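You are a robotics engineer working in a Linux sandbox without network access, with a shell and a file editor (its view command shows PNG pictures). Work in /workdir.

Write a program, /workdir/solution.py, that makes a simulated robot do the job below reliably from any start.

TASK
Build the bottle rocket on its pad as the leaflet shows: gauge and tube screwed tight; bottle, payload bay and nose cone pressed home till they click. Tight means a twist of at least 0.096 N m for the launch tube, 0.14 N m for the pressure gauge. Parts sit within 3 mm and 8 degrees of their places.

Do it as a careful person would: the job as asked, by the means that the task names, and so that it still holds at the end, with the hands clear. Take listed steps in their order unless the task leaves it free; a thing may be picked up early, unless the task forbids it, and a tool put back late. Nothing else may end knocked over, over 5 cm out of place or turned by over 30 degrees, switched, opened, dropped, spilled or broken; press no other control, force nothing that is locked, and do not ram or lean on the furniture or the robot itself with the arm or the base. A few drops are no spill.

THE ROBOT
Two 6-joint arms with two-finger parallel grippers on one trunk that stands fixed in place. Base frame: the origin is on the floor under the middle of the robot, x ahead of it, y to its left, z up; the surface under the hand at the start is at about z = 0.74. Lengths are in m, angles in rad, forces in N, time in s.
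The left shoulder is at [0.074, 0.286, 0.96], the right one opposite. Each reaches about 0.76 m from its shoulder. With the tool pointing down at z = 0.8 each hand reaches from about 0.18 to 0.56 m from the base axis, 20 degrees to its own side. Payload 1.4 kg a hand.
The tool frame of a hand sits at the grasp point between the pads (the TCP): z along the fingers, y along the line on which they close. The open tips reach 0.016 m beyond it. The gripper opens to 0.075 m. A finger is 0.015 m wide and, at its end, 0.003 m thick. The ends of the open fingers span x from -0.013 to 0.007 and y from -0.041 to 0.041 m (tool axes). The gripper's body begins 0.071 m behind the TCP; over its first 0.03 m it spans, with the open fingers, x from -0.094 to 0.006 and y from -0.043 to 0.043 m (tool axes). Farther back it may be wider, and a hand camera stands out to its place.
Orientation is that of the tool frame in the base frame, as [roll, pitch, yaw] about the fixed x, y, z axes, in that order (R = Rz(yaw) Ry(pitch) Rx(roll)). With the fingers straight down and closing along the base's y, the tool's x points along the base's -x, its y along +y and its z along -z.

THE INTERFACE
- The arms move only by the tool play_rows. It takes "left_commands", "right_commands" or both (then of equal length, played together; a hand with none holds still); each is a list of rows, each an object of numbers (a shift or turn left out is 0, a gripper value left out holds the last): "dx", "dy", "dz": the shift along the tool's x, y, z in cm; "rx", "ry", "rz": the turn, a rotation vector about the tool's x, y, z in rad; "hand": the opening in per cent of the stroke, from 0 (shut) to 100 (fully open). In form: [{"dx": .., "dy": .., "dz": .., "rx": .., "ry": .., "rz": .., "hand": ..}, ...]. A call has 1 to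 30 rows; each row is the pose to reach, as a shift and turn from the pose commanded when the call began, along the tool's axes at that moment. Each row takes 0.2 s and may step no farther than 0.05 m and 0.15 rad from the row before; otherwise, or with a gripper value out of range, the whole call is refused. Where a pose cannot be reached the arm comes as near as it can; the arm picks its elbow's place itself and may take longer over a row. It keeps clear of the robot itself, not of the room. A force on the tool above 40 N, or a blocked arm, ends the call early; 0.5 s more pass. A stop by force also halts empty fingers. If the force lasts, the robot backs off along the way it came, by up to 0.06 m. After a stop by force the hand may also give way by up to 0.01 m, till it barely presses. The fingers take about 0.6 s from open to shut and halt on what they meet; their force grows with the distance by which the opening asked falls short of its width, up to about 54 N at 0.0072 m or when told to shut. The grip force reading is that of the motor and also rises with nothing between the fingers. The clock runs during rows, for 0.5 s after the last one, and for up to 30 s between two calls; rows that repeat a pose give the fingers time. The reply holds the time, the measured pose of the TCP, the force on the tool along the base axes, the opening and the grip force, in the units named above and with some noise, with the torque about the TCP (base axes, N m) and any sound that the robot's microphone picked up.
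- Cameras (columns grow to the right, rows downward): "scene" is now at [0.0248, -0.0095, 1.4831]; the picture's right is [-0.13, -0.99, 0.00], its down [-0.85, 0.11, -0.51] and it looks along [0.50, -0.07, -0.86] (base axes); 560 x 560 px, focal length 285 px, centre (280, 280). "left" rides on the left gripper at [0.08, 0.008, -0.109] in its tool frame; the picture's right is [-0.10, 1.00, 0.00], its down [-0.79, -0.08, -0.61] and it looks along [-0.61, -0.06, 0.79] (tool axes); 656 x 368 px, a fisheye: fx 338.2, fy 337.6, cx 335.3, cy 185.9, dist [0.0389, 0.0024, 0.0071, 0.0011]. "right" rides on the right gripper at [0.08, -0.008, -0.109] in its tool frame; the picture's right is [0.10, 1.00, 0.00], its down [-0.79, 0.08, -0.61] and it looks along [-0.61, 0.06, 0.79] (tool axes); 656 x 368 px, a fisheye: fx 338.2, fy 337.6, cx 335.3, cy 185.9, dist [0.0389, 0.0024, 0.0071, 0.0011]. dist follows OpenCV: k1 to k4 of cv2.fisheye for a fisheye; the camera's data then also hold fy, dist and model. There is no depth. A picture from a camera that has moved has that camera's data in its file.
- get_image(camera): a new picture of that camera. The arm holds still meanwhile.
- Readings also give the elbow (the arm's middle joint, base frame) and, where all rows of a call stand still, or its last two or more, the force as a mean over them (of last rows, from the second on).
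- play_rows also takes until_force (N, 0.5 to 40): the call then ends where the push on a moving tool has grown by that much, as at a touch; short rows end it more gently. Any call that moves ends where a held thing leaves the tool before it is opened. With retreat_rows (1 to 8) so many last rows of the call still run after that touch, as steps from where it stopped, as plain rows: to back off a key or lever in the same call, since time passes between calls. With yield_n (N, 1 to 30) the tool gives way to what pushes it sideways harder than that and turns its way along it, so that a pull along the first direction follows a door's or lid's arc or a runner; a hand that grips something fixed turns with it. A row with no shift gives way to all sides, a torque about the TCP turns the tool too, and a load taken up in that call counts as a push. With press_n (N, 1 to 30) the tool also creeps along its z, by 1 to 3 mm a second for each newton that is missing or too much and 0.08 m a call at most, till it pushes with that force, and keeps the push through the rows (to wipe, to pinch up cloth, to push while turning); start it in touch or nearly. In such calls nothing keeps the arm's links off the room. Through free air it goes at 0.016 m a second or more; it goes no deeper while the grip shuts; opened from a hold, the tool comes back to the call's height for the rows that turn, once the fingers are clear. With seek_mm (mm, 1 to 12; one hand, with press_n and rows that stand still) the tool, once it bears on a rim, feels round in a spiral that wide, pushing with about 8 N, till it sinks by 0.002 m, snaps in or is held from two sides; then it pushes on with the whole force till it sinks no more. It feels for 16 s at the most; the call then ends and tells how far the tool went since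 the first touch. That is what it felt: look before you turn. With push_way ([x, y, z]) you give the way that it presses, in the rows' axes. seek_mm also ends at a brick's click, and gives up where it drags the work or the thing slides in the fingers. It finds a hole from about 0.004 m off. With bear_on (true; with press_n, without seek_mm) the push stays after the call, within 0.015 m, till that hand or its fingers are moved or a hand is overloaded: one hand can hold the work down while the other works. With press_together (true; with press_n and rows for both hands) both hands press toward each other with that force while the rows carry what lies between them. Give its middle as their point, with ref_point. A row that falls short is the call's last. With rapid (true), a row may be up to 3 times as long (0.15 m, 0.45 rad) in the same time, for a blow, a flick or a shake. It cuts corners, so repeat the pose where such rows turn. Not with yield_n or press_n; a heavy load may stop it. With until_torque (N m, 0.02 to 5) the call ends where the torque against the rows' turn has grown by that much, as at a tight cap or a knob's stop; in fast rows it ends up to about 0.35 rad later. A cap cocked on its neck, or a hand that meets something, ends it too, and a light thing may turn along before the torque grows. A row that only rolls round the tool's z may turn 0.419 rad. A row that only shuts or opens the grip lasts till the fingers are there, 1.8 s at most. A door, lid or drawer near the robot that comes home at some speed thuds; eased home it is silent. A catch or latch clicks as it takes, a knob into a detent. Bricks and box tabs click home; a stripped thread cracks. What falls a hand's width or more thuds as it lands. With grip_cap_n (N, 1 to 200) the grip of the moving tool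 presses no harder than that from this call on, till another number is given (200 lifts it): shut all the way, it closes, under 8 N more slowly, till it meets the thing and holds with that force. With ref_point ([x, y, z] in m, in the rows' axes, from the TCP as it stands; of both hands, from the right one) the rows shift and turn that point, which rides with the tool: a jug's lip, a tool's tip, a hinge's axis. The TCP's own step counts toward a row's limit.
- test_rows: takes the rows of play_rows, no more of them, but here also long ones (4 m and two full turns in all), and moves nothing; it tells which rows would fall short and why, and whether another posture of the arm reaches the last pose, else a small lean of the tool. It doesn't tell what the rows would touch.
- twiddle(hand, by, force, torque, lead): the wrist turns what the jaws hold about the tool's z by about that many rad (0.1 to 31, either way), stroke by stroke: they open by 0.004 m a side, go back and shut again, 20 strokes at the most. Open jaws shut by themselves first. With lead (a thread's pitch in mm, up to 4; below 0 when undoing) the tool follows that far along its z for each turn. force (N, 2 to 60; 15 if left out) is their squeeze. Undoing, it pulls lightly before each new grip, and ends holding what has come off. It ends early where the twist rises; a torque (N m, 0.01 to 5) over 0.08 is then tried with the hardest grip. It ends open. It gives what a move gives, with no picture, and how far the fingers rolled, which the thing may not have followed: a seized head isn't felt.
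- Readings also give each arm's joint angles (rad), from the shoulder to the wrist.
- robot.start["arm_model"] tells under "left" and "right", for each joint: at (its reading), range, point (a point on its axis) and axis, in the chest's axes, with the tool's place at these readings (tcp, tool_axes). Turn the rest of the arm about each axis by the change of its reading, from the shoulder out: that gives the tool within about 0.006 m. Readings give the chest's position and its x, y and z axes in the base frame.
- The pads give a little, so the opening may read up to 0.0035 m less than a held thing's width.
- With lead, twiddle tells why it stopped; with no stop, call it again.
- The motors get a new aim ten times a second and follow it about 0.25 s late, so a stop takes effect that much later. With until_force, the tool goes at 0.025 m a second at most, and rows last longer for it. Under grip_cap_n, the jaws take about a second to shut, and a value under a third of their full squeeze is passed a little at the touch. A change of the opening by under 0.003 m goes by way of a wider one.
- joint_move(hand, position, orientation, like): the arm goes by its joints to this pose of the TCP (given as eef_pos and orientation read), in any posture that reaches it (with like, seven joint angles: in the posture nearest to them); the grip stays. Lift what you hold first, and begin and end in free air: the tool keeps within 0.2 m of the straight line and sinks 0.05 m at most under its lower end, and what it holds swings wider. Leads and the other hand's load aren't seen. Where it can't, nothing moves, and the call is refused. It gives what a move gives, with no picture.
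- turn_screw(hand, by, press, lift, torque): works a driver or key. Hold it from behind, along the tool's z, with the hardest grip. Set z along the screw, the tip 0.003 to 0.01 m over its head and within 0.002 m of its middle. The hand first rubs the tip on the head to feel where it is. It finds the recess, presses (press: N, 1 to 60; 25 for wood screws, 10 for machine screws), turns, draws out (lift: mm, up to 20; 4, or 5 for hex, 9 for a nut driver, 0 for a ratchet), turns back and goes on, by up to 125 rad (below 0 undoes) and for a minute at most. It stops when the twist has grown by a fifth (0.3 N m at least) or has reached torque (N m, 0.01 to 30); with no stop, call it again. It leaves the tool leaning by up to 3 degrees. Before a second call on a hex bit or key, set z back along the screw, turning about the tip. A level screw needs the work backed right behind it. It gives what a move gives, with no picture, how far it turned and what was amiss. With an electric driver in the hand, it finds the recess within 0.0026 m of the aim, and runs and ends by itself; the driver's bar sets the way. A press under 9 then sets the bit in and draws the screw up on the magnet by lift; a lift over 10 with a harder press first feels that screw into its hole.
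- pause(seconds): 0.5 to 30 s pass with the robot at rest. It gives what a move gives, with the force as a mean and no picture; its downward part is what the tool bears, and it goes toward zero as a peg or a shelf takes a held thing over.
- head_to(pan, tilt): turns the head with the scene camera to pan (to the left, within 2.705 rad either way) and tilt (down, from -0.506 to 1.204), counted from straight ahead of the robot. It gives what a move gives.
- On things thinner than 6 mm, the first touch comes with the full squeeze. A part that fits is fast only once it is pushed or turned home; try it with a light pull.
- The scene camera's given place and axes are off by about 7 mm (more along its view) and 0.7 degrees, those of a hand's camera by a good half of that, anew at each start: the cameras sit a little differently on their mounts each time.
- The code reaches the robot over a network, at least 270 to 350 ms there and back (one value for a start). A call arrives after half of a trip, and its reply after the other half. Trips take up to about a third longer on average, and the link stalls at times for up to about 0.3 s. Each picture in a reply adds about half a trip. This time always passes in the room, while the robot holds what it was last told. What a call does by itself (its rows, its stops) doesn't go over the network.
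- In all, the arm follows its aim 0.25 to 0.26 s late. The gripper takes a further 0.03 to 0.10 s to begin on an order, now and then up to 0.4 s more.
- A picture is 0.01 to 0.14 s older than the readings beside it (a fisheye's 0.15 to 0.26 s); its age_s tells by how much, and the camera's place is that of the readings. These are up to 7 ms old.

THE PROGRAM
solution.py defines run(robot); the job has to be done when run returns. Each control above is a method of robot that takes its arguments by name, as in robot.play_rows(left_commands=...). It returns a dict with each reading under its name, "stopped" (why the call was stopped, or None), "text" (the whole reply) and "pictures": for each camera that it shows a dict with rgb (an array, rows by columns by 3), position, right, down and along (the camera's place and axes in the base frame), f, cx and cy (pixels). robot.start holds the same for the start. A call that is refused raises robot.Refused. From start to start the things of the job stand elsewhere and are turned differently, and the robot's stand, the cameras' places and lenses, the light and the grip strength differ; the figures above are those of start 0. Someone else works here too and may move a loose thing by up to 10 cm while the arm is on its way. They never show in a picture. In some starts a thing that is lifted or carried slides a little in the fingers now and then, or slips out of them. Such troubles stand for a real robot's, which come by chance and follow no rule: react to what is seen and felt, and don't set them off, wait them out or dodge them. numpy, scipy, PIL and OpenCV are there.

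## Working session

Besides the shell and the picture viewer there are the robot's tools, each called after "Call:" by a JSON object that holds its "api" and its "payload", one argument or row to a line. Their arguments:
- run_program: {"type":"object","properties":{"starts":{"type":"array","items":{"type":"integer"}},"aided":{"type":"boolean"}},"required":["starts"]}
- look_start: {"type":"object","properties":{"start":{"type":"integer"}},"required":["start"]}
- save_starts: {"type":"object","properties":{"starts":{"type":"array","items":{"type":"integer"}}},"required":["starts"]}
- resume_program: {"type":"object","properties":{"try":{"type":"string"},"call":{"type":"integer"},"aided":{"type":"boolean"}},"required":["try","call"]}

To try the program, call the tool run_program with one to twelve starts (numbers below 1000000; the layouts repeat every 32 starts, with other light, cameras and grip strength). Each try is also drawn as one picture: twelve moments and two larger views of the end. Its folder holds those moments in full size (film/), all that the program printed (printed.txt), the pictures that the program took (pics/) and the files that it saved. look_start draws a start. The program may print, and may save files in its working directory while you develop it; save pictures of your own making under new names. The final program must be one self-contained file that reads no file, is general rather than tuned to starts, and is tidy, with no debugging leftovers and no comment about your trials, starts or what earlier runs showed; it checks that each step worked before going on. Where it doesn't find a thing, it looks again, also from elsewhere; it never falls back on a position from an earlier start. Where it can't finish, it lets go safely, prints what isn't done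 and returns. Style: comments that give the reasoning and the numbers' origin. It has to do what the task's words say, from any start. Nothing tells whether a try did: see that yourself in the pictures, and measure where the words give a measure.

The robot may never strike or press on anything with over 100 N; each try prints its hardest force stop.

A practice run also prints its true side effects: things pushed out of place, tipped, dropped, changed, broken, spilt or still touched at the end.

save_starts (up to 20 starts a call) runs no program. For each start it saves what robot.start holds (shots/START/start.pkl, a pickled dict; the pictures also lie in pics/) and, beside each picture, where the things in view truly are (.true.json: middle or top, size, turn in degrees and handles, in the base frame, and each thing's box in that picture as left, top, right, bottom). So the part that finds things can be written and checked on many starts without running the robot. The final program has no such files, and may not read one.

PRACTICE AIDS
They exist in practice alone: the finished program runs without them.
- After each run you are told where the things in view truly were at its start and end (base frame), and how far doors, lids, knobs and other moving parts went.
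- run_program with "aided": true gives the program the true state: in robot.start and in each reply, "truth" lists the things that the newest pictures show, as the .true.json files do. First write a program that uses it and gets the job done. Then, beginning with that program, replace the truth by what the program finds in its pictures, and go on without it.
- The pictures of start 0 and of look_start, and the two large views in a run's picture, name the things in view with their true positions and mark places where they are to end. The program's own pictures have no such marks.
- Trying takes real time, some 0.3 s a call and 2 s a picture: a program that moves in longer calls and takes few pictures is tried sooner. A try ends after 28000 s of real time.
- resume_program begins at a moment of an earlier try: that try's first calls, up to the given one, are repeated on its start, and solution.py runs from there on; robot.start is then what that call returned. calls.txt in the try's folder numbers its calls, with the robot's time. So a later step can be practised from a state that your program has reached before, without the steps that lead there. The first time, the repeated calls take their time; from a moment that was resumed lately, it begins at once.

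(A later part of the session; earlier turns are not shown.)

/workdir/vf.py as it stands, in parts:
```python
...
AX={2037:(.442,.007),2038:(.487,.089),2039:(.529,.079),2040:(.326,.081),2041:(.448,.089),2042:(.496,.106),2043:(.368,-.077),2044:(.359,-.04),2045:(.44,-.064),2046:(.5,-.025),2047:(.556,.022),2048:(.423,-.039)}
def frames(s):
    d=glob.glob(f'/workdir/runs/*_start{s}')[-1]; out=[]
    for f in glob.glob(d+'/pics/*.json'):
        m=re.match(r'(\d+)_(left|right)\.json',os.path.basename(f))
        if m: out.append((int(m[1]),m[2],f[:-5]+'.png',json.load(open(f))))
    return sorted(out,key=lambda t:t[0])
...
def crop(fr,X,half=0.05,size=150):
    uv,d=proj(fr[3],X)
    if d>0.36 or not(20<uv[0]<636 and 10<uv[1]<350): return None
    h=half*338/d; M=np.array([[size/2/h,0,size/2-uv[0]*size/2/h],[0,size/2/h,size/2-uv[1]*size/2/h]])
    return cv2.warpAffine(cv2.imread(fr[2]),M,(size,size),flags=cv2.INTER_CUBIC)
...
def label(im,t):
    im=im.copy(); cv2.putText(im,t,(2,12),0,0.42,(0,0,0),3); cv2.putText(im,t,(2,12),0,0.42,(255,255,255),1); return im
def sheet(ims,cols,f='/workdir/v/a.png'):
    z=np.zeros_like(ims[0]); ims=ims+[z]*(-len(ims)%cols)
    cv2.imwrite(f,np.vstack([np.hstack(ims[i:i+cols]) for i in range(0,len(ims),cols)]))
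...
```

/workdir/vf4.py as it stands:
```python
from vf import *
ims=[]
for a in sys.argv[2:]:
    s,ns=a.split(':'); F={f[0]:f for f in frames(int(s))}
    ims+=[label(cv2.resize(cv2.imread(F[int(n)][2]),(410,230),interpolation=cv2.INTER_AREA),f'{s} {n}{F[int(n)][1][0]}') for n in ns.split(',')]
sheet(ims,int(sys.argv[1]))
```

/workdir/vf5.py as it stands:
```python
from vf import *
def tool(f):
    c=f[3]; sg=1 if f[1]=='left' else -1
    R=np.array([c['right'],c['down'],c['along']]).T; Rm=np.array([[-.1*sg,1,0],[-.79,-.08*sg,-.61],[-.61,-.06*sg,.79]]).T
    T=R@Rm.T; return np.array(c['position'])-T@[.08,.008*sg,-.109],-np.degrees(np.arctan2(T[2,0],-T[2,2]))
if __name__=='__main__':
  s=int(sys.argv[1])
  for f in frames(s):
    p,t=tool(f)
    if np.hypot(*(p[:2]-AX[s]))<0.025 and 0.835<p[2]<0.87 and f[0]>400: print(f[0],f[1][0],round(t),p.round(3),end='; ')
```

Call:
{"api": "run_program", "payload": {
  "starts": [3009,3011,3012,3013,3014,3016,3017,3022,3026,3027,3028,3030],
  "aided": false
}}

```text
start 3009: the program ran to its end; ended at 1443 s after 885 calls; force stops 0; side effects: none; picture: runs/065_start3009/film.png
truly, at the start (base frame, m): launch pad middle [0.356, 0.011, 0.761], turned -7.0 degrees; neck seal middle [0.318, 0.14, 0.744], turned 143.0 degrees; release collar middle [0.311, 0.266, 0.763], turned -86.0 degrees; fin can middle [0.343, 0.421, 0.771], turned 103.0 degrees; rocket fin middle [0.256, -0.155, 0.778], turned -94.0 degrees; rocket fin middle [0.298, -0.158, 0.778], turned -94.0 degrees; rocket fin middle [0.34, -0.161, 0.778], turned -94.0 degrees; rocket fin middle [0.381, -0.164, 0.778], turned -94.0 degrees; ballast weight middle [0.204, -0.282, 0.749], turned -134.0 degrees; rolled parachute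 middle [0.184, -0.022, 0.757], turned -29.0 degrees; launch tube middle [0.497, 0.259, 0.793], turned -68.0 degrees; rocket bottle middle [0.598, 0.372, 0.809], turned 133.0 degrees; payload bay middle [0.461, -0.141, 0.756], turned 87.0 degrees; nose cone middle [0.344, -0.319, 0.786], turned -61.0 degrees; pressure gauge middle [0.452, 0.139, 0.754], turned -143.0 degrees; fin holder middle [0.319, -0.157, 0.747], turned -94.0 degrees
truly, at the end (base frame, m): launch pad middle [0.356, 0.011, 0.761], turned -7.0 degrees; release collar middle [0.319, 0.016, 0.785], turned -120.0 degrees; fin can middle [0.319, 0.015, 0.831], turned 173.0 degrees; rocket fin middle [0.326, 0.073, 0.844], turned 83.0 degrees; rocket fin middle [0.377, 0.008, 0.844], turned -7.0 degrees; rocket fin middle [0.262, 0.023, 0.844], turned 173.0 degrees; rocket fin middle [0.312, -0.042, 0.844], turned -97.0 degrees; launch tube middle [0.319, 0.015, 0.814], turned -67.0 degrees; rocket bottle middle [0.319, 0.015, 0.86], turned 74.0 degrees; payload bay middle [0.319, 0.015, 0.924], turned 110.0 degrees; nose cone middle [0.319, 0.015, 0.979], turned 56.0 degrees; pressure gauge middle [0.424, -0.033, 0.776], turned -132.0 degrees
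Setback: the chute has moved.
Setback: the seal is no longer between the fingers.
The rocket is built.

start 3011: the program ran to its end; ended at 1852 s after 1241 calls; force stops 0; side effects: none; picture: runs/065_start3011/film.png
truly, at the start (base frame, m): launch pad middle [0.477, -0.017, 0.761], turned 159.0 degrees; neck seal middle [0.275, 0.134, 0.744], turned -58.0 degrees; release collar middle [0.26, 0.017, 0.763], turned -67.0 degrees; fin can middle [0.27, 0.224, 0.771], turned 106.0 degrees; rocket fin middle [0.346, -0.251, 0.778], turned -60.0 degrees; rocket fin middle [0.382, -0.23, 0.778], turned -60.0 degrees; rocket fin middle [0.418, -0.209, 0.778], turned -60.0 degrees; rocket fin middle [0.455, -0.188, 0.778], turned -60.0 degrees; ballast weight middle [0.569, -0.274, 0.749], turned 126.0 degrees; rolled parachute middle [0.501, -0.332, 0.757], turned 92.0 degrees; launch tube middle [0.38, 0.163, 0.793], turned -105.0 degrees; rocket bottle middle [0.451, 0.21, 0.809], turned -32.0 degrees; payload bay middle [0.554, -0.181, 0.756], turned -105.0 degrees; nose cone middle [0.259, -0.247, 0.786], turned -101.0 degrees; pressure gauge middle [0.527, 0.37, 0.754], turned 7.0 degrees; bottle holder middle [0.394, 0.212, 0.751], turned -105.0 degrees
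truly, at the end (base frame, m): launch pad middle [0.477, -0.015, 0.761], turned 159.0 degrees; release collar middle [0.512, -0.029, 0.785], turned -113.0 degrees; fin can middle [0.512, -0.029, 0.831], turned -22.0 degrees; rocket fin middle [0.534, 0.025, 0.844], turned 68.0 degrees; rocket fin middle [0.459, -0.008, 0.844], turned 158.0 degrees; rocket fin middle [0.491, -0.083, 0.844], turned -112.0 degrees; launch tube middle [0.512, -0.029, 0.814], turned -92.0 degrees; rocket bottle middle [0.512, -0.029, 0.86], turned -55.0 degrees; payload bay middle [0.512, -0.029, 0.924], turned -86.0 degrees; nose cone middle [0.512, -0.029, 0.979], turned -47.0 degrees; pressure gauge middle [0.422, 0.043, 0.776], turned -8.0 degrees
Setback: the seal does not sit in its place.
Setback: the right arm was stopped: stopped in row 4 (right hand): the held thing left the tool; the commanded pose is now the measured one.
Setback: the fin does not go in.
The rocket is built.

start 3012: the program ran to its end; ended at 1485 s after 936 calls; force stops 0; side effects: none; picture: runs/065_start3012/film.png
truly, at the start (base frame, m): launch pad middle [0.406, 0.054, 0.761], turned -93.0 degrees; neck seal middle [0.559, -0.006, 0.744], turned 157.0 degrees; release collar middle [0.281, -0.129, 0.763], turned 116.0 degrees; fin can middle [0.268, 0.211, 0.771], turned -78.0 degrees; rocket fin middle [0.381, -0.229, 0.778], turned -58.0 degrees; rocket fin middle [0.417, -0.207, 0.778], turned -58.0 degrees; rocket fin middle [0.453, -0.185, 0.778], turned -58.0 degrees; rocket fin middle [0.488, -0.163, 0.778], turned -58.0 degrees; ballast weight middle [0.247, -0.224, 0.749], turned -4.0 degrees; rolled parachute middle [0.366, -0.31, 0.757], turned -109.0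 degrees; launch tube middle [0.546, 0.273, 0.793], turned -130.0 degrees; rocket bottle middle [0.406, 0.398, 0.809], turned 91.0 degrees; payload bay middle [0.578, -0.201, 0.756], turned -76.0 degrees; nose cone middle [0.355, -0.403, 0.786], turned 166.0 degrees; pressure gauge middle [0.319, 0.326, 0.754], turned 107.0 degrees; fin holder middle [0.433, -0.194, 0.747], turned -58.0 degrees
truly, at the end (base frame, m): launch pad middle [0.407, 0.054, 0.761], turned -93.0 degrees; release collar middle [0.409, 0.091, 0.785], turned 157.0 degrees; fin can middle [0.409, 0.092, 0.831], turned -93.0 degrees; rocket fin middle [0.413, 0.15, 0.844], turned 87.0 degrees; rocket fin middle [0.467, 0.089, 0.844], turned -3.0 degrees; rocket fin middle [0.406, 0.034, 0.844], turned -93.0 degrees; rocket fin middle [0.351, 0.096, 0.844], turned 177.0 degrees; launch tube middle [0.409, 0.091, 0.814], turned -123.0 degrees; rocket bottle middle [0.409, 0.092, 0.86], turned 45.0 degrees; payload bay middle [0.409, 0.092, 0.924], turned -43.0 degrees; nose cone middle [0.409, 0.092, 0.979], turned -68.0 degrees; pressure gauge middle [0.367, -0.016, 0.776], turned 136.0 degrees
The rocket is built.

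start 3013: the program ran to its end; ended at 2008 s after 1274 calls; force stops 0; side effects: none; picture: runs/065_start3013/film.png
truly, at the start (base frame, m): launch pad middle [0.493, 0.07, 0.761], turned -9.0 degrees; neck seal middle [0.393, 0.256, 0.744], turned 21.0 degrees; release collar middle [0.717, 0.167, 0.763], turned 113.0 degrees; fin can middle [0.417, 0.355, 0.771], turned 90.0 degrees; rocket fin middle [0.381, -0.148, 0.778], turned -114.0 degrees; rocket fin middle [0.42, -0.165, 0.778], turned -114.0 degrees; rocket fin middle [0.458, -0.182, 0.778], turned -114.0 degrees; rocket fin middle [0.497, -0.199, 0.778], turned -114.0 degrees; ballast weight middle [0.359, -0.311, 0.749], turned -116.0 degrees; rolled parachute middle [0.693, 0.06, 0.757], turned -80.0 degrees; launch tube middle [0.58, 0.305, 0.793], turned -94.0 degrees; rocket bottle middle [0.572, 0.212, 0.809], turned -70.0 degrees; payload bay middle [0.598, -0.36, 0.756], turned 7.0 degrees; nose cone middle [0.641, -0.26, 0.786], turned -102.0 degrees; pressure gauge middle [0.492, 0.496, 0.754], turned -99.0 degrees; bottle holder middle [0.584, 0.354, 0.751], turned -94.0 degrees
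truly, at the end (base frame, m): launch pad middle [0.493, 0.07, 0.761], turned -9.0 degrees; release collar middle [0.456, 0.076, 0.785], turned 73.0 degrees; fin can middle [0.456, 0.076, 0.831], turned 171.0 degrees; rocket fin middle [0.514, 0.068, 0.844], turned -9.0 degrees; rocket fin middle [0.465, 0.134, 0.844], turned 81.0 degrees; rocket fin middle [0.399, 0.085, 0.844], turned 171.0 degrees; rocket fin middle [0.448, 0.019, 0.844], turned -99.0 degrees; launch tube middle [0.456, 0.076, 0.814], turned -78.0 degrees; rocket bottle middle [0.456, 0.076, 0.86], turned -89.0 degrees; payload bay middle [0.456, 0.076, 0.924], turned 54.0 degrees; nose cone middle [0.456, 0.076, 0.979], turned -63.0 degrees; pressure gauge middle [0.559, 0.024, 0.776], turned -133.0 degrees
Setback: the gauge has moved.
Setback: the left arm was stopped: stopped in row 1 (left hand): the held thing left the tool; the commanded pose is now the measured one.
Setback: the seal is not well between the fingers.
Setback: the right arm was stopped: stopped in row 4 (right hand): the held thing left the tool; the commanded pose is now the measured one.
Setback: the seal is not well between the fingers.
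Setback: the seal is no longer between the fingers.
Setback: the seal is not well between the fingers.
Setback: out of the right arm's reach.
Setback: the seal is no longer between the fingers.
Setback: the seal is no longer between the fingers.
The rocket is built.

start 3014: the program ran to its end; ended at 1321 s after 861 calls; force stops 0; side effects: none; picture: runs/065_start3014/film.png
truly, at the start (base frame, m): launch pad middle [0.452, -0.107, 0.761], turned 15.0 degrees; neck seal middle [0.62, 0.118, 0.744], turned 73.0 degrees; release collar middle [0.339, 0.089, 0.763], turned -85.0 degrees; fin can middle [0.489, 0.058, 0.771], turned 3.0 degrees; rocket fin middle [0.321, -0.303, 0.778], turned -115.0 degrees; rocket fin middle [0.359, -0.321, 0.778], turned -115.0 degrees; rocket fin middle [0.397, -0.338, 0.778], turned -115.0 degrees; rocket fin middle [0.435, -0.356, 0.778], turned -115.0 degrees; ballast weight middle [0.346, -0.502, 0.749], turned -86.0 degrees; rolled parachute middle [0.604, -0.256, 0.757], turned 112.0 degrees; launch tube middle [0.505, 0.161, 0.793], turned -94.0 degrees; rocket bottle middle [0.26, -0.06, 0.809], turned -168.0 degrees; payload bay middle [0.521, -0.26, 0.756], turned 165.0 degrees; nose cone middle [0.53, -0.405, 0.786], turned 153.0 degrees; pressure gauge middle [0.346, 0.176, 0.754], turned 159.0 degrees; fin holder middle [0.379, -0.327, 0.747], turned -115.0 degrees
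truly, at the end (base frame, m): launch pad middle [0.452, -0.107, 0.761], turned 15.0 degrees; release collar middle [0.416, -0.116, 0.785], turned -146.0 degrees; fin can middle [0.416, -0.116, 0.831], turned 14.0 degrees; rocket fin middle [0.359, -0.129, 0.844], turned -166.0 degrees; rocket fin middle [0.43, -0.172, 0.844], turned -76.0 degrees; rocket fin middle [0.472, -0.102, 0.844], turned 14.0 degrees; rocket fin middle [0.402, -0.059, 0.844], turned 104.0 degrees; launch tube middle [0.416, -0.116, 0.814], turned -126.0 degrees; rocket bottle middle [0.416, -0.116, 0.86], turned 175.0 degrees; payload bay middle [0.416, -0.116, 0.924], turned -162.0 degrees; nose cone middle [0.416, -0.116, 0.979], turned -159.0 degrees; pressure gauge middle [0.531, -0.123, 0.776], turned 172.0 degrees; fin holder middle [0.378, -0.327, 0.747], turned -115.0 degrees
The rocket is built.

start 3016: the program ran to its end; ended at 1304 s after 801 calls; force stops 0; side effects: none; picture: runs/065_start3016/film.png
truly, at the start (base frame, m): launch pad middle [0.373, -0.061, 0.761], turned -178.0 degrees; neck seal middle [0.397, 0.122, 0.744], turned -142.0 degrees; release collar middle [0.52, 0.331, 0.763], turned -20.0 degrees; fin can middle [0.267, 0.237, 0.771], turned -24.0 degrees; rocket fin middle [0.337, -0.202, 0.778], turned -101.0 degrees; rocket fin middle [0.379, -0.21, 0.778], turned -101.0 degrees; rocket fin middle [0.42, -0.218, 0.778], turned -101.0 degrees; rocket fin middle [0.461, -0.225, 0.778], turned -101.0 degrees; ballast weight middle [0.331, -0.371, 0.749], turned -124.0 degrees; rolled parachute middle [0.265, -0.239, 0.757], turned 115.0 degrees; launch tube middle [0.502, 0.139, 0.793], turned -89.0 degrees; rocket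 bottle middle [0.638, 0.117, 0.809], turned -136.0 degrees; payload bay middle [0.597, -0.264, 0.756], turned -172.0 degrees; nose cone middle [0.434, -0.399, 0.786], turned 64.0 degrees; pressure gauge middle [0.291, 0.099, 0.754], turned -70.0 degrees; fin holder middle [0.4, -0.211, 0.747], turned -101.0 degrees
truly, at the end (base frame, m): launch pad middle [0.373, -0.06, 0.761], turned -178.0 degrees; release collar middle [0.41, -0.058, 0.785], turned -57.0 degrees; fin can middle [0.411, -0.058, 0.831], turned 92.0 degrees; rocket fin middle [0.409, 0.0, 0.844], turned 92.0 degrees; rocket fin middle [0.469, -0.056, 0.844], turned 2.0 degrees; rocket fin middle [0.412, -0.116, 0.844], turned -88.0 degrees; rocket fin middle [0.353, -0.06, 0.844], turned -178.0 degrees; launch tube middle [0.41, -0.059, 0.814], turned -79.0 degrees; rocket bottle middle [0.411, -0.058, 0.86], turned -167.0 degrees; payload bay middle [0.411, -0.058, 0.924], turned -150.0 degrees; nose cone middle [0.411, -0.058, 0.979], turned 115.0 degrees; pressure gauge middle [0.299, -0.027, 0.776], turned -39.0 degrees
The rocket is built.

start 3017: the program ran to its end; ended at 1241 s after 741 calls; force stops 0; side effects: none; picture: runs/065_start3017/film.png
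truly, at the start (base frame, m): launch pad middle [0.563, 0.011, 0.761], turned 11.0 degrees; neck seal middle [0.383, 0.072, 0.744], turned -26.0 degrees; release collar middle [0.518, 0.206, 0.763], turned 52.0 degrees; fin can middle [0.41, 0.257, 0.771], turned -174.0 degrees; rocket fin middle [0.379, -0.229, 0.778], turned -101.0 degrees; rocket fin middle [0.42, -0.238, 0.778], turned -101.0 degrees; rocket fin middle [0.461, -0.246, 0.778], turned -101.0 degrees; rocket fin middle [0.503, -0.254, 0.778], turned -101.0 degrees; ballast weight middle [0.572, -0.404, 0.749], turned -3.0 degrees; rolled parachute middle [0.573, -0.272, 0.757], turned -68.0 degrees; launch tube middle [0.656, 0.234, 0.793], turned -112.0 degrees; rocket bottle middle [0.509, 0.347, 0.809], turned -3.0 degrees; payload bay middle [0.485, -0.386, 0.756], turned 160.0 degrees; nose cone middle [0.581, -0.19, 0.786], turned 89.0 degrees; pressure gauge middle [0.42, 0.15, 0.754], turned -94.0 degrees; fin holder middle [0.441, -0.239, 0.747], turned -101.0 degrees
truly, at the end (base frame, m): launch pad middle [0.562, 0.009, 0.761], turned 11.0 degrees; release collar middle [0.525, 0.002, 0.785], turned 43.0 degrees; fin can middle [0.514, -0.003, 0.834], turned -152.0 degrees; rocket fin middle [0.462, -0.031, 0.831], turned -152.0 degrees; rocket fin middle [0.42, -0.237, 0.778], turned -101.0 degrees; rocket fin middle [0.461, -0.246, 0.778], turned -101.0 degrees; rocket fin middle [0.502, -0.254, 0.778], turned -101.0 degrees; ballast weight middle [0.572, -0.404, 0.749], turned -3.0 degrees; rolled parachute middle [0.573, -0.272, 0.757], turned -68.0 degrees; launch tube middle [0.525, 0.002, 0.814], turned -98.0 degrees; rocket bottle middle [0.509, 0.347, 0.809], turned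 -3.0 degrees; payload bay middle [0.485, -0.386, 0.756], turned 160.0 degrees; nose cone middle [0.581, -0.19, 0.786], turned 89.0 degrees; pressure gauge middle [0.639, -0.011, 0.776], turned -103.0 degrees
Setback: the can is not well between the fingers.
Setback: the can is not well between the fingers.
Setback: the can is not well between the fingers.
Setback: the can is not well between the fingers.
Setback: the can is not well between the fingers.
Setback: the can is not well between the fingers.
Setback: the can is not well between the fingers.
Setback: the can is not well between the fingers.
Setback: the can is not well between the fingers.
Setback: the can is not well between the fingers.
Given up, because the can is not well between the fingers. Not fitted: nose, bay, chute, ballast, bottle, fin, fin, fin.

start 3022: the program ran to its end; ended at 1589 s after 1003 calls; force stops 0; side effects: none; picture: runs/065_start3022/film.png
truly, at the start (base frame, m): launch pad middle [0.516, -0.093, 0.761], turned -84.0 degrees; neck seal middle [0.679, -0.14, 0.744], turned -179.0 degrees; release collar middle [0.372, -0.143, 0.763], turned 160.0 degrees; fin can middle [0.389, 0.215, 0.771], turned -66.0 degrees; rocket fin middle [0.462, -0.323, 0.778], turned -96.0 degrees; rocket fin middle [0.504, -0.327, 0.778], turned -96.0 degrees; rocket fin middle [0.546, -0.332, 0.778], turned -96.0 degrees; rocket fin middle [0.587, -0.336, 0.778], turned -96.0 degrees; ballast weight middle [0.405, -0.514, 0.749], turned 160.0 degrees; rolled parachute middle [0.355, -0.291, 0.757], turned -68.0 degrees; launch tube middle [0.741, 0.075, 0.793], turned -100.0 degrees; rocket bottle middle [0.55, 0.16, 0.809], turned -160.0 degrees; payload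 bay middle [0.683, -0.342, 0.756], turned 1.0 degrees; nose cone middle [0.537, -0.466, 0.786], turned -37.0 degrees; pressure gauge middle [0.38, 0.055, 0.754], turned -174.0 degrees; fin holder middle [0.525, -0.327, 0.747], turned -96.0 degrees
truly, at the end (base frame, m): launch pad middle [0.515, -0.093, 0.761], turned -85.0 degrees; release collar middle [0.512, -0.056, 0.785], turned -160.0 degrees; fin can middle [0.512, -0.055, 0.831], turned 95.0 degrees; rocket fin middle [0.507, 0.003, 0.844], turned 95.0 degrees; rocket fin middle [0.57, -0.05, 0.844], turned 5.0 degrees; rocket fin middle [0.517, -0.113, 0.844], turned -85.0 degrees; rocket fin middle [0.454, -0.06, 0.844], turned -175.0 degrees; launch tube middle [0.511, -0.055, 0.814], turned -105.0 degrees; rocket bottle middle [0.512, -0.055, 0.86], turned 170.0 degrees; payload bay middle [0.512, -0.055, 0.924], turned 31.0 degrees; nose cone middle [0.512, -0.055, 0.979], turned 24.0 degrees; pressure gauge middle [0.487, -0.168, 0.776], turned -167.0 degrees
Setback: the nose has moved.
The rocket is built.

start 3026: the program ran to its end; ended at 1555 s after 954 calls; force stops 0; side effects: none; picture: runs/065_start3026/film.png
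truly, at the start (base frame, m): launch pad middle [0.443, 0.054, 0.761], turned 12.0 degrees; neck seal middle [0.432, 0.187, 0.744], turned -4.0 degrees; release collar middle [0.331, 0.258, 0.763], turned 161.0 degrees; fin can middle [0.227, 0.141, 0.771], turned 176.0 degrees; rocket fin middle [0.31, -0.164, 0.778], turned -74.0 degrees; rocket fin middle [0.351, -0.152, 0.778], turned -74.0 degrees; rocket fin middle [0.391, -0.141, 0.778], turned -74.0 degrees; rocket fin middle [0.432, -0.129, 0.778], turned -74.0 degrees; ballast weight middle [0.254, -0.249, 0.749], turned 15.0 degrees; rolled parachute middle [0.503, -0.073, 0.757], turned -3.0 degrees; launch tube middle [0.511, 0.292, 0.793], turned -82.0 degrees; rocket bottle middle [0.549, 0.383, 0.809], turned -115.0 degrees; payload bay middle [0.221, 0.015, 0.756], turned 155.0 degrees; nose cone middle [0.375, -0.26, 0.786], turned -81.0 degrees; pressure gauge middle [0.344, 0.434, 0.754], turned 38.0 degrees; fin holder middle [0.37, -0.144, 0.747], turned -74.0 degrees
truly, at the end (base frame, m): launch pad middle [0.443, 0.054, 0.761], turned 12.0 degrees; release collar middle [0.407, 0.046, 0.785], turned 52.0 degrees; fin can middle [0.407, 0.045, 0.831], turned -167.0 degrees; rocket fin middle [0.463, 0.059, 0.844], turned 13.0 degrees; rocket fin middle [0.42, -0.011, 0.844], turned -77.0 degrees; rocket fin middle [0.393, 0.102, 0.844], turned 103.0 degrees; rocket fin middle [0.35, 0.032, 0.844], turned -167.0 degrees; launch tube middle [0.406, 0.046, 0.814], turned -78.0 degrees; rocket bottle middle [0.407, 0.045, 0.86], turned -156.0 degrees; payload bay middle [0.407, 0.045, 0.924], turned 128.0 degrees; nose cone middle [0.407, 0.045, 0.979], turned -48.0 degrees; pressure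 gauge middle [0.521, 0.035, 0.776], turned 38.0 degrees
Setback: the gauge has moved.
Setback: the gauge has moved.
Setback: the bay has moved.
Setback: no way to bring the bay to its place.
The rocket is built.

start 3027: the program ran to its end; ended at 1678 s after 1043 calls; force stops 0; side effects: none; picture: runs/065_start3027/film.png
truly, at the start (base frame, m): launch pad middle [0.371, 0.032, 0.761], turned -91.0 degrees; neck seal middle [0.27, 0.413, 0.744], turned 105.0 degrees; release collar middle [0.273, 0.224, 0.763], turned 59.0 degrees; fin can middle [0.365, 0.336, 0.771], turned -158.0 degrees; rocket fin middle [0.269, -0.205, 0.778], turned -76.0 degrees; rocket fin middle [0.31, -0.195, 0.778], turned -76.0 degrees; rocket fin middle [0.351, -0.186, 0.778], turned -76.0 degrees; rocket fin middle [0.391, -0.176, 0.778], turned -76.0 degrees; ballast weight middle [0.28, -0.294, 0.749], turned -103.0 degrees; rolled parachute middle [0.262, -0.005, 0.757], turned -150.0 degrees; launch tube middle [0.579, 0.195, 0.793], turned -66.0 degrees; rocket bottle middle [0.478, 0.406, 0.766], turned 42.0 degrees; payload bay middle [0.546, -0.046, 0.756], turned -40.0 degrees; nose cone middle [0.415, -0.314, 0.786], turned -137.0 degrees; pressure gauge middle [0.256, 0.076, 0.754], turned -39.0 degrees; fin holder middle [0.33, -0.188, 0.747], turned -76.0 degrees
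truly, at the end (base frame, m): launch pad middle [0.371, 0.032, 0.761], turned -91.0 degrees; release collar middle [0.373, 0.07, 0.785], turned 35.0 degrees; fin can middle [0.373, 0.069, 0.831], turned -2.0 degrees; rocket fin middle [0.374, 0.127, 0.844], turned 88.0 degrees; rocket fin middle [0.431, 0.067, 0.844], turned -2.0 degrees; rocket fin middle [0.315, 0.071, 0.844], turned 178.0 degrees; rocket fin middle [0.371, 0.011, 0.844], turned -92.0 degrees; launch tube middle [0.372, 0.07, 0.814], turned -51.0 degrees; rocket bottle middle [0.373, 0.069, 0.86], turned -168.0 degrees; payload bay middle [0.373, 0.069, 0.924], turned -23.0 degrees; nose cone middle [0.373, 0.069, 0.979], turned -107.0 degrees; pressure gauge middle [0.335, -0.039, 0.776], turned -16.0 degrees
Setback: the seal does not sit in its place.
Setback: the seal is no longer between the fingers.
Setback: the left arm was stopped: stopped in row 6 (left hand): the held thing left the tool; the commanded pose is now the measured one.
Setback: the seal is not well between the fingers.
Setback: the seal is no longer between the fingers.
The rocket is built.

start 3028: the program ran to its end; ended at 1676 s after 1072 calls; force stops 0; side effects: none; picture: runs/065_start3028/film.png
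truly, at the start (base frame, m): launch pad middle [0.505, -0.065, 0.761], turned -93.0 degrees; neck seal middle [0.664, 0.3, 0.744], turned -107.0 degrees; release collar middle [0.373, 0.084, 0.763], turned 5.0 degrees; fin can middle [0.409, 0.263, 0.771], turned -1.0 degrees; rocket fin middle [0.411, -0.259, 0.778], turned -88.0 degrees; rocket fin middle [0.453, -0.258, 0.778], turned -88.0 degrees; rocket fin middle [0.495, -0.257, 0.778], turned -88.0 degrees; rocket fin middle [0.537, -0.256, 0.778], turned -88.0 degrees; ballast weight middle [0.495, -0.351, 0.749], turned -16.0 degrees; rolled parachute middle [0.414, -0.449, 0.757], turned 32.0 degrees; launch tube middle [0.53, 0.206, 0.793], turned -87.0 degrees; rocket bottle middle [0.676, 0.034, 0.809], turned -92.0 degrees; payload bay middle [0.653, -0.046, 0.756], turned 166.0 degrees; nose cone middle [0.638, -0.423, 0.786], turned -149.0 degrees; pressure gauge middle [0.349, -0.018, 0.754], turned 2.0 degrees; bottle holder middle [0.528, 0.256, 0.751], turned -87.0 degrees
truly, at the end (base frame, m): launch pad middle [0.504, -0.065, 0.761], turned -93.0 degrees; release collar middle [0.507, -0.027, 0.785], turned -7.0 degrees; fin can middle [0.507, -0.027, 0.831], turned 87.0 degrees; rocket fin middle [0.564, -0.027, 0.844], turned 4.0 degrees; rocket fin middle [0.509, 0.031, 0.844], turned 87.0 degrees; rocket fin middle [0.504, -0.085, 0.844], turned -93.0 degrees; rocket fin middle [0.449, -0.024, 0.844], turned 177.0 degrees; launch tube middle [0.506, -0.027, 0.814], turned -82.0 degrees; rocket bottle middle [0.507, -0.027, 0.86], turned -100.0 degrees; payload bay middle [0.507, -0.027, 0.924], turned 151.0 degrees; nose cone middle [0.507, -0.027, 0.979], turned -115.0 degrees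; pressure gauge middle [0.465, -0.135, 0.776], turned 13.0 degrees
Setback: the seal is no longer between the fingers.
Setback: the seal is no longer between the fingers.
Setback: the seal has moved.
Setback: the left arm was stopped: stopped in row 9 (left hand): the held thing left the tool; the commanded pose is now the measured one.
The rocket is built.

start 3030: the program ran to its end; ended at 1851 s after 1076 calls; force stops 0; side effects: none; picture: runs/065_start3030/film.png
truly, at the start (base frame, m): launch pad middle [0.487, 0.051, 0.761], turned -89.0 degrees; neck seal middle [0.201, 0.229, 0.744], turned 156.0 degrees; release collar middle [0.239, 0.399, 0.763], turned 82.0 degrees; fin can middle [0.319, 0.033, 0.771], turned -55.0 degrees; rocket fin middle [0.205, -0.141, 0.778], turned -85.0 degrees; rocket fin middle [0.247, -0.137, 0.778], turned -85.0 degrees; rocket fin middle [0.288, -0.133, 0.778], turned -85.0 degrees; rocket fin middle [0.33, -0.13, 0.778], turned -85.0 degrees; ballast weight middle [0.207, 0.113, 0.749], turned 94.0 degrees; rolled parachute middle [0.271, -0.266, 0.757], turned -147.0 degrees; launch tube middle [0.386, 0.336, 0.793], turned -102.0 degrees; rocket bottle middle [0.31, 0.157, 0.809], turned -164.0 degrees; payload bay middle [0.291, -0.383, 0.756], turned -67.0 degrees; nose cone middle [0.406, -0.28, 0.786], turned 45.0 degrees; pressure gauge middle [0.219, 0.3, 0.754], turned 25.0 degrees; fin holder middle [0.267, -0.133, 0.747], turned -85.0 degrees
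truly, at the end (base frame, m): launch pad middle [0.487, 0.051, 0.761], turned -89.0 degrees; release collar middle [0.486, 0.089, 0.785], turned -81.0 degrees; fin can middle [0.486, 0.089, 0.831], turned 91.0 degrees; rocket fin middle [0.544, 0.09, 0.844], turned 1.0 degrees; rocket fin middle [0.485, 0.147, 0.844], turned 91.0 degrees; rocket fin middle [0.428, 0.088, 0.844], turned -179.0 degrees; rocket fin middle [0.487, 0.031, 0.844], turned -89.0 degrees; launch tube middle [0.487, 0.089, 0.814], turned -99.0 degrees; rocket bottle middle [0.486, 0.089, 0.86], turned 155.0 degrees; payload bay middle [0.486, 0.089, 0.924], turned -89.0 degrees; nose cone middle [0.486, 0.089, 0.979], turned 27.0 degrees; pressure gauge middle [0.453, -0.022, 0.776], turned 60.0 degrees; bottle holder middle [0.396, 0.385, 0.751], turned -102.0 degrees
Setback: the seal is no longer between the fingers.
Setback: the seal is no longer between the fingers.
Setback: no way to bring the seal to its place.
Setback: no way to bring the seal to its place.
Setback: the seal is no longer between the fingers.
Setback: the seal is no longer between the fingers.
The rocket is built.
```

```bash
cd /workdir; cat >> vf.py <<'E'
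E
sed -i 's/^AX={/AX={3009:(.319,.015),3011:(.512,-.029),3012:(.409,.091),3013:(.456,.076),3014:(.416,-.116),3016:(.41,-.059),3017:(.525,.002),3022:(.511,-.055),3026:(.406,.046),3027:(.372,.07),3028:(.506,-.027),3030:(.487,.089),/' vf.py; python3 - <<'E'
from vf5 import *
for s,lo in ((3017,420),(3028,640)):
  print(s)
  for f in frames(s):
    if lo<f[0]<lo+330:
        p,t=tool(f); print(f[0],f[1][0],round(t),(p*100).round().astype(int),end='; ')
ims=[]
for s in (3011,3028):
    F=[f for f in frames(s)][-60:]; C=[(f,crop(f,(*AX[s],0.85),0.11,300)) for f in F]; C=[(f,c) for f,c in C if c is not None]
    C.sort(key=lambda p:-p[0][3]['position'][2]+np.hypot(*(np.array(p[0][3]['position'][:2])-AX[s])))
    ims+=[label(c,f'{s} {f[0]}{f[1][0]}') for f,c in C[:16:2]]
sheet(ims,4)
E
```

```text
3017
421 r 37 [52  0 89]; 422 l 48 [49 14 94]; 425 r 37 [52  0 88]; 426 l 48 [49 14 94]; 440 l 47 [48 14 94]; 441 r 37 [51 -2 88]; 444 l 32 [49 21 82]; 449 l 31 [52 20 78]; 454 l 30 [51 21 81]; 456 l 31 [53  0 93]; 464 l 32 [52  0 85]; 465 r 44 [37 -4 84]; 468 l 32 [52  0 84]; 469 r 44 [37 -4 84]; 484 l 31 [51  1 84]; 485 r 44 [37 -4 84]; 488 l 33 [39 27 84]; 492 l 33 [41 26 80]; 497 l 33 [41 26 83]; 499 l 32 [52  0 94]; 505 l 32 [53  0 88]; 506 r 44 [38 -8 86]; 509 l 32 [53  0 87]; 510 r 44 [38 -8 86]; 521 l 33 [51  1 90]; 522 r 44 [38 -8 86]; 526 r 29 [ 37 -25  82]; 531 r 28 [ 38 -23  79]; 538 r 28 [ 38 -24  82]; 540 r 26 [47 -2 92]; 544 r 27 [47 -2 91]; 545 l 49 [53 13 94]; 548 r 27 [47 -2 91]; 549 l 49 [53 13 94]; 562 r 28 [47 -2 91]; 563 l 49 [53 13 94]; 566 r 28 [47 -2 91]; 567 l 49 [53 13 94]; 575 r 28 [47 -2 91]; 576 l 49 [53 13 94]; 579 r 28 [47 -2 91]; 580 l 49 [53 13 94]; 601 l 49 [53 13 94]; 602 r 28 [46 -3 88]; 605 r 50 [49  2 89]; 613 r 54 [54 -2 87]; 623 r 50 [49  2 89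]; 633 r 50 [53  0 86]; 643 r 40 [50  1 90]; 652 r 39 [53  0 86]; 663 r 39 [50  1 89]; 672 r 40 [53  0 86]; 682 r 49 [49  1 89]; 692 r 50 [53 -1 86]; 703 r 49 [49  1 89]; 712 r 51 [53  0 86]; 722 r 40 [50  1 90]; 731 r 41 [53 -1 87]; 742 r 39 [50  1 89]; 3028
642 r -29 [51 -8 92]; 646 r -28 [51 -9 92]; 647 l 33 [44  3 89]; 650 r -29 [52 -8 91]; 651 l 33 [44  3 89]; 667 r -29 [52 -8 91]; 668 l 33 [44  3 89]; 671 r -28 [51 -8 91]; 672 l 33 [44  3 89]; 687 r -29 [52 -8 91]; 688 l 33 [44  3 89]; 691 r -29 [52 -8 91]; 692 l 33 [44  3 89]; 707 r -28 [52 -8 91]; 708 l 33 [44  3 89]; 711 r -28 [52 -8 91]; 712 l 33 [44  3 89]; 727 r -29 [52 -8 91]; 728 l 33 [44  3 89]; 731 r -29 [51 -8 91]; 732 l 33 [44  3 89]; 755 l 33 [44  3 89]; 756 r -28 [ 52 -10  88]; 759 r 42 [47 -1 91]; 767 r 42 [51 -2 86]; 777 r 39 [48 -5 89]; 779 r 28 [ 49 -28  83]; 786 r 28 [ 49 -26  79]; 791 r 28 [ 49 -26  82]; 793 r 30 [44 -2 94]; 797 r 30 [45 -2 92]; 798 l 47 [58  8 93]; 801 r 30 [45 -2 91]; 802 l 47 [58  8 93]; 825 l 47 [58  8 93]; 826 r 31 [43 -2 89]; 829 l 43 [48 -1 91]; 838 l 43 [50 -3 86]; 849 l 41 [48 -5 91]; 853 r 30 [48 -4 90]; 858 r 30 [51 -3 86]; 867 r 29 [49 -4 89]; 869 r 28 [ 53 -28  83]; 875 r 28 [ 53 -26  79]; 879 r 28 [ 53 -26  81]; 881 r 30 [44 -2 93]; 885 r 30 [45 -2 92]; 886 l 48 [58  8 93]; 889 r 31 [45 -2 92]; 890 l 48 [58  8 93]; 914 l 48 [58  8 93]; 915 r 31 [43 -2 89]; 916 l 48 [58  8 93]; 917 r 31 [43 -2 89]; 920 l 43 [62 28 91]; 926 l 43 [66 28 86]; 931 l 41 [65 28 89]; 933 l 42 [ 50  -3 101]; 937 l 42 [50 -3 99]; 938 r 45 [ 58 -15  93]; 941 l 42 [50 -3 99]; 942 r 45 [ 58 -15  93]; 965 l 44 [47 -1 95]; 966 r 45 [ 58 -15  93]; 967 l 44 [47 -1 95]; 968 r 45 [ 58 -15  93]; 
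```

View /workdir/v/a.png

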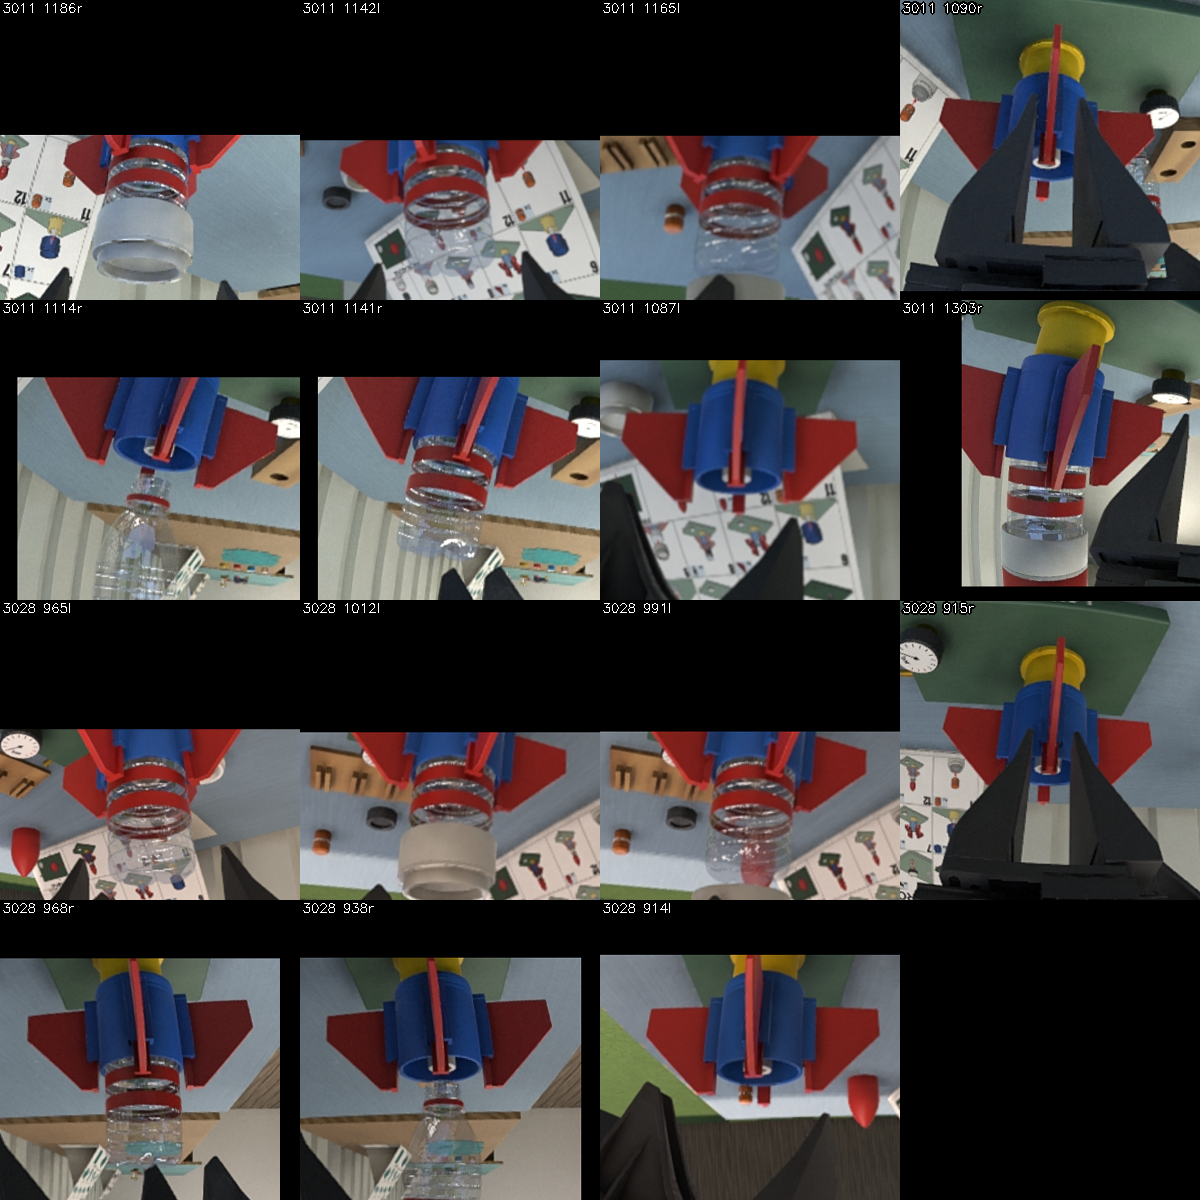

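```bash
cd /workdir; python3 vf4.py 3 3017:549,580,601,602,605,613,623,633,652,672,712,731; cp v/a.png v/b.png; python3 vf4.py 3 3028:755,756,759,767,777,825,849,867,914; awk '$1>=572 && $1<=600' runs/065_start3017/calls.txt | tr '\n' ';'
```

```text
572 953.0 s play_rows;573 954.5 s play_rows;574 956.3 s play_rows;575 957.3 s play_rows;576 958.4 s play_rows;577 959.5 s play_rows;578 960.5 s play_rows;579 960.8 s get_image;580 963.3 s play_rows;581 964.3 s play_rows;582 965.4 s play_rows;583 966.5 s play_rows;584 967.5 s play_rows;585 974.4 s play_rows;586 975.8 s play_rows;587 977.7 s play_rows;588 979.9 s play_rows;589 980.2 s get_image;590 982.5 s play_rows;591 983.6 s play_rows;592 985.0 s play_rows;593 986.9 s play_rows;594 988.2 s play_rows;595 989.2 s play_rows;596 990.3 s play_rows;597 991.4 s play_rows;598 991.7 s get_image;599 994.2 s play_rows;600 995.3 s play_rows;
```

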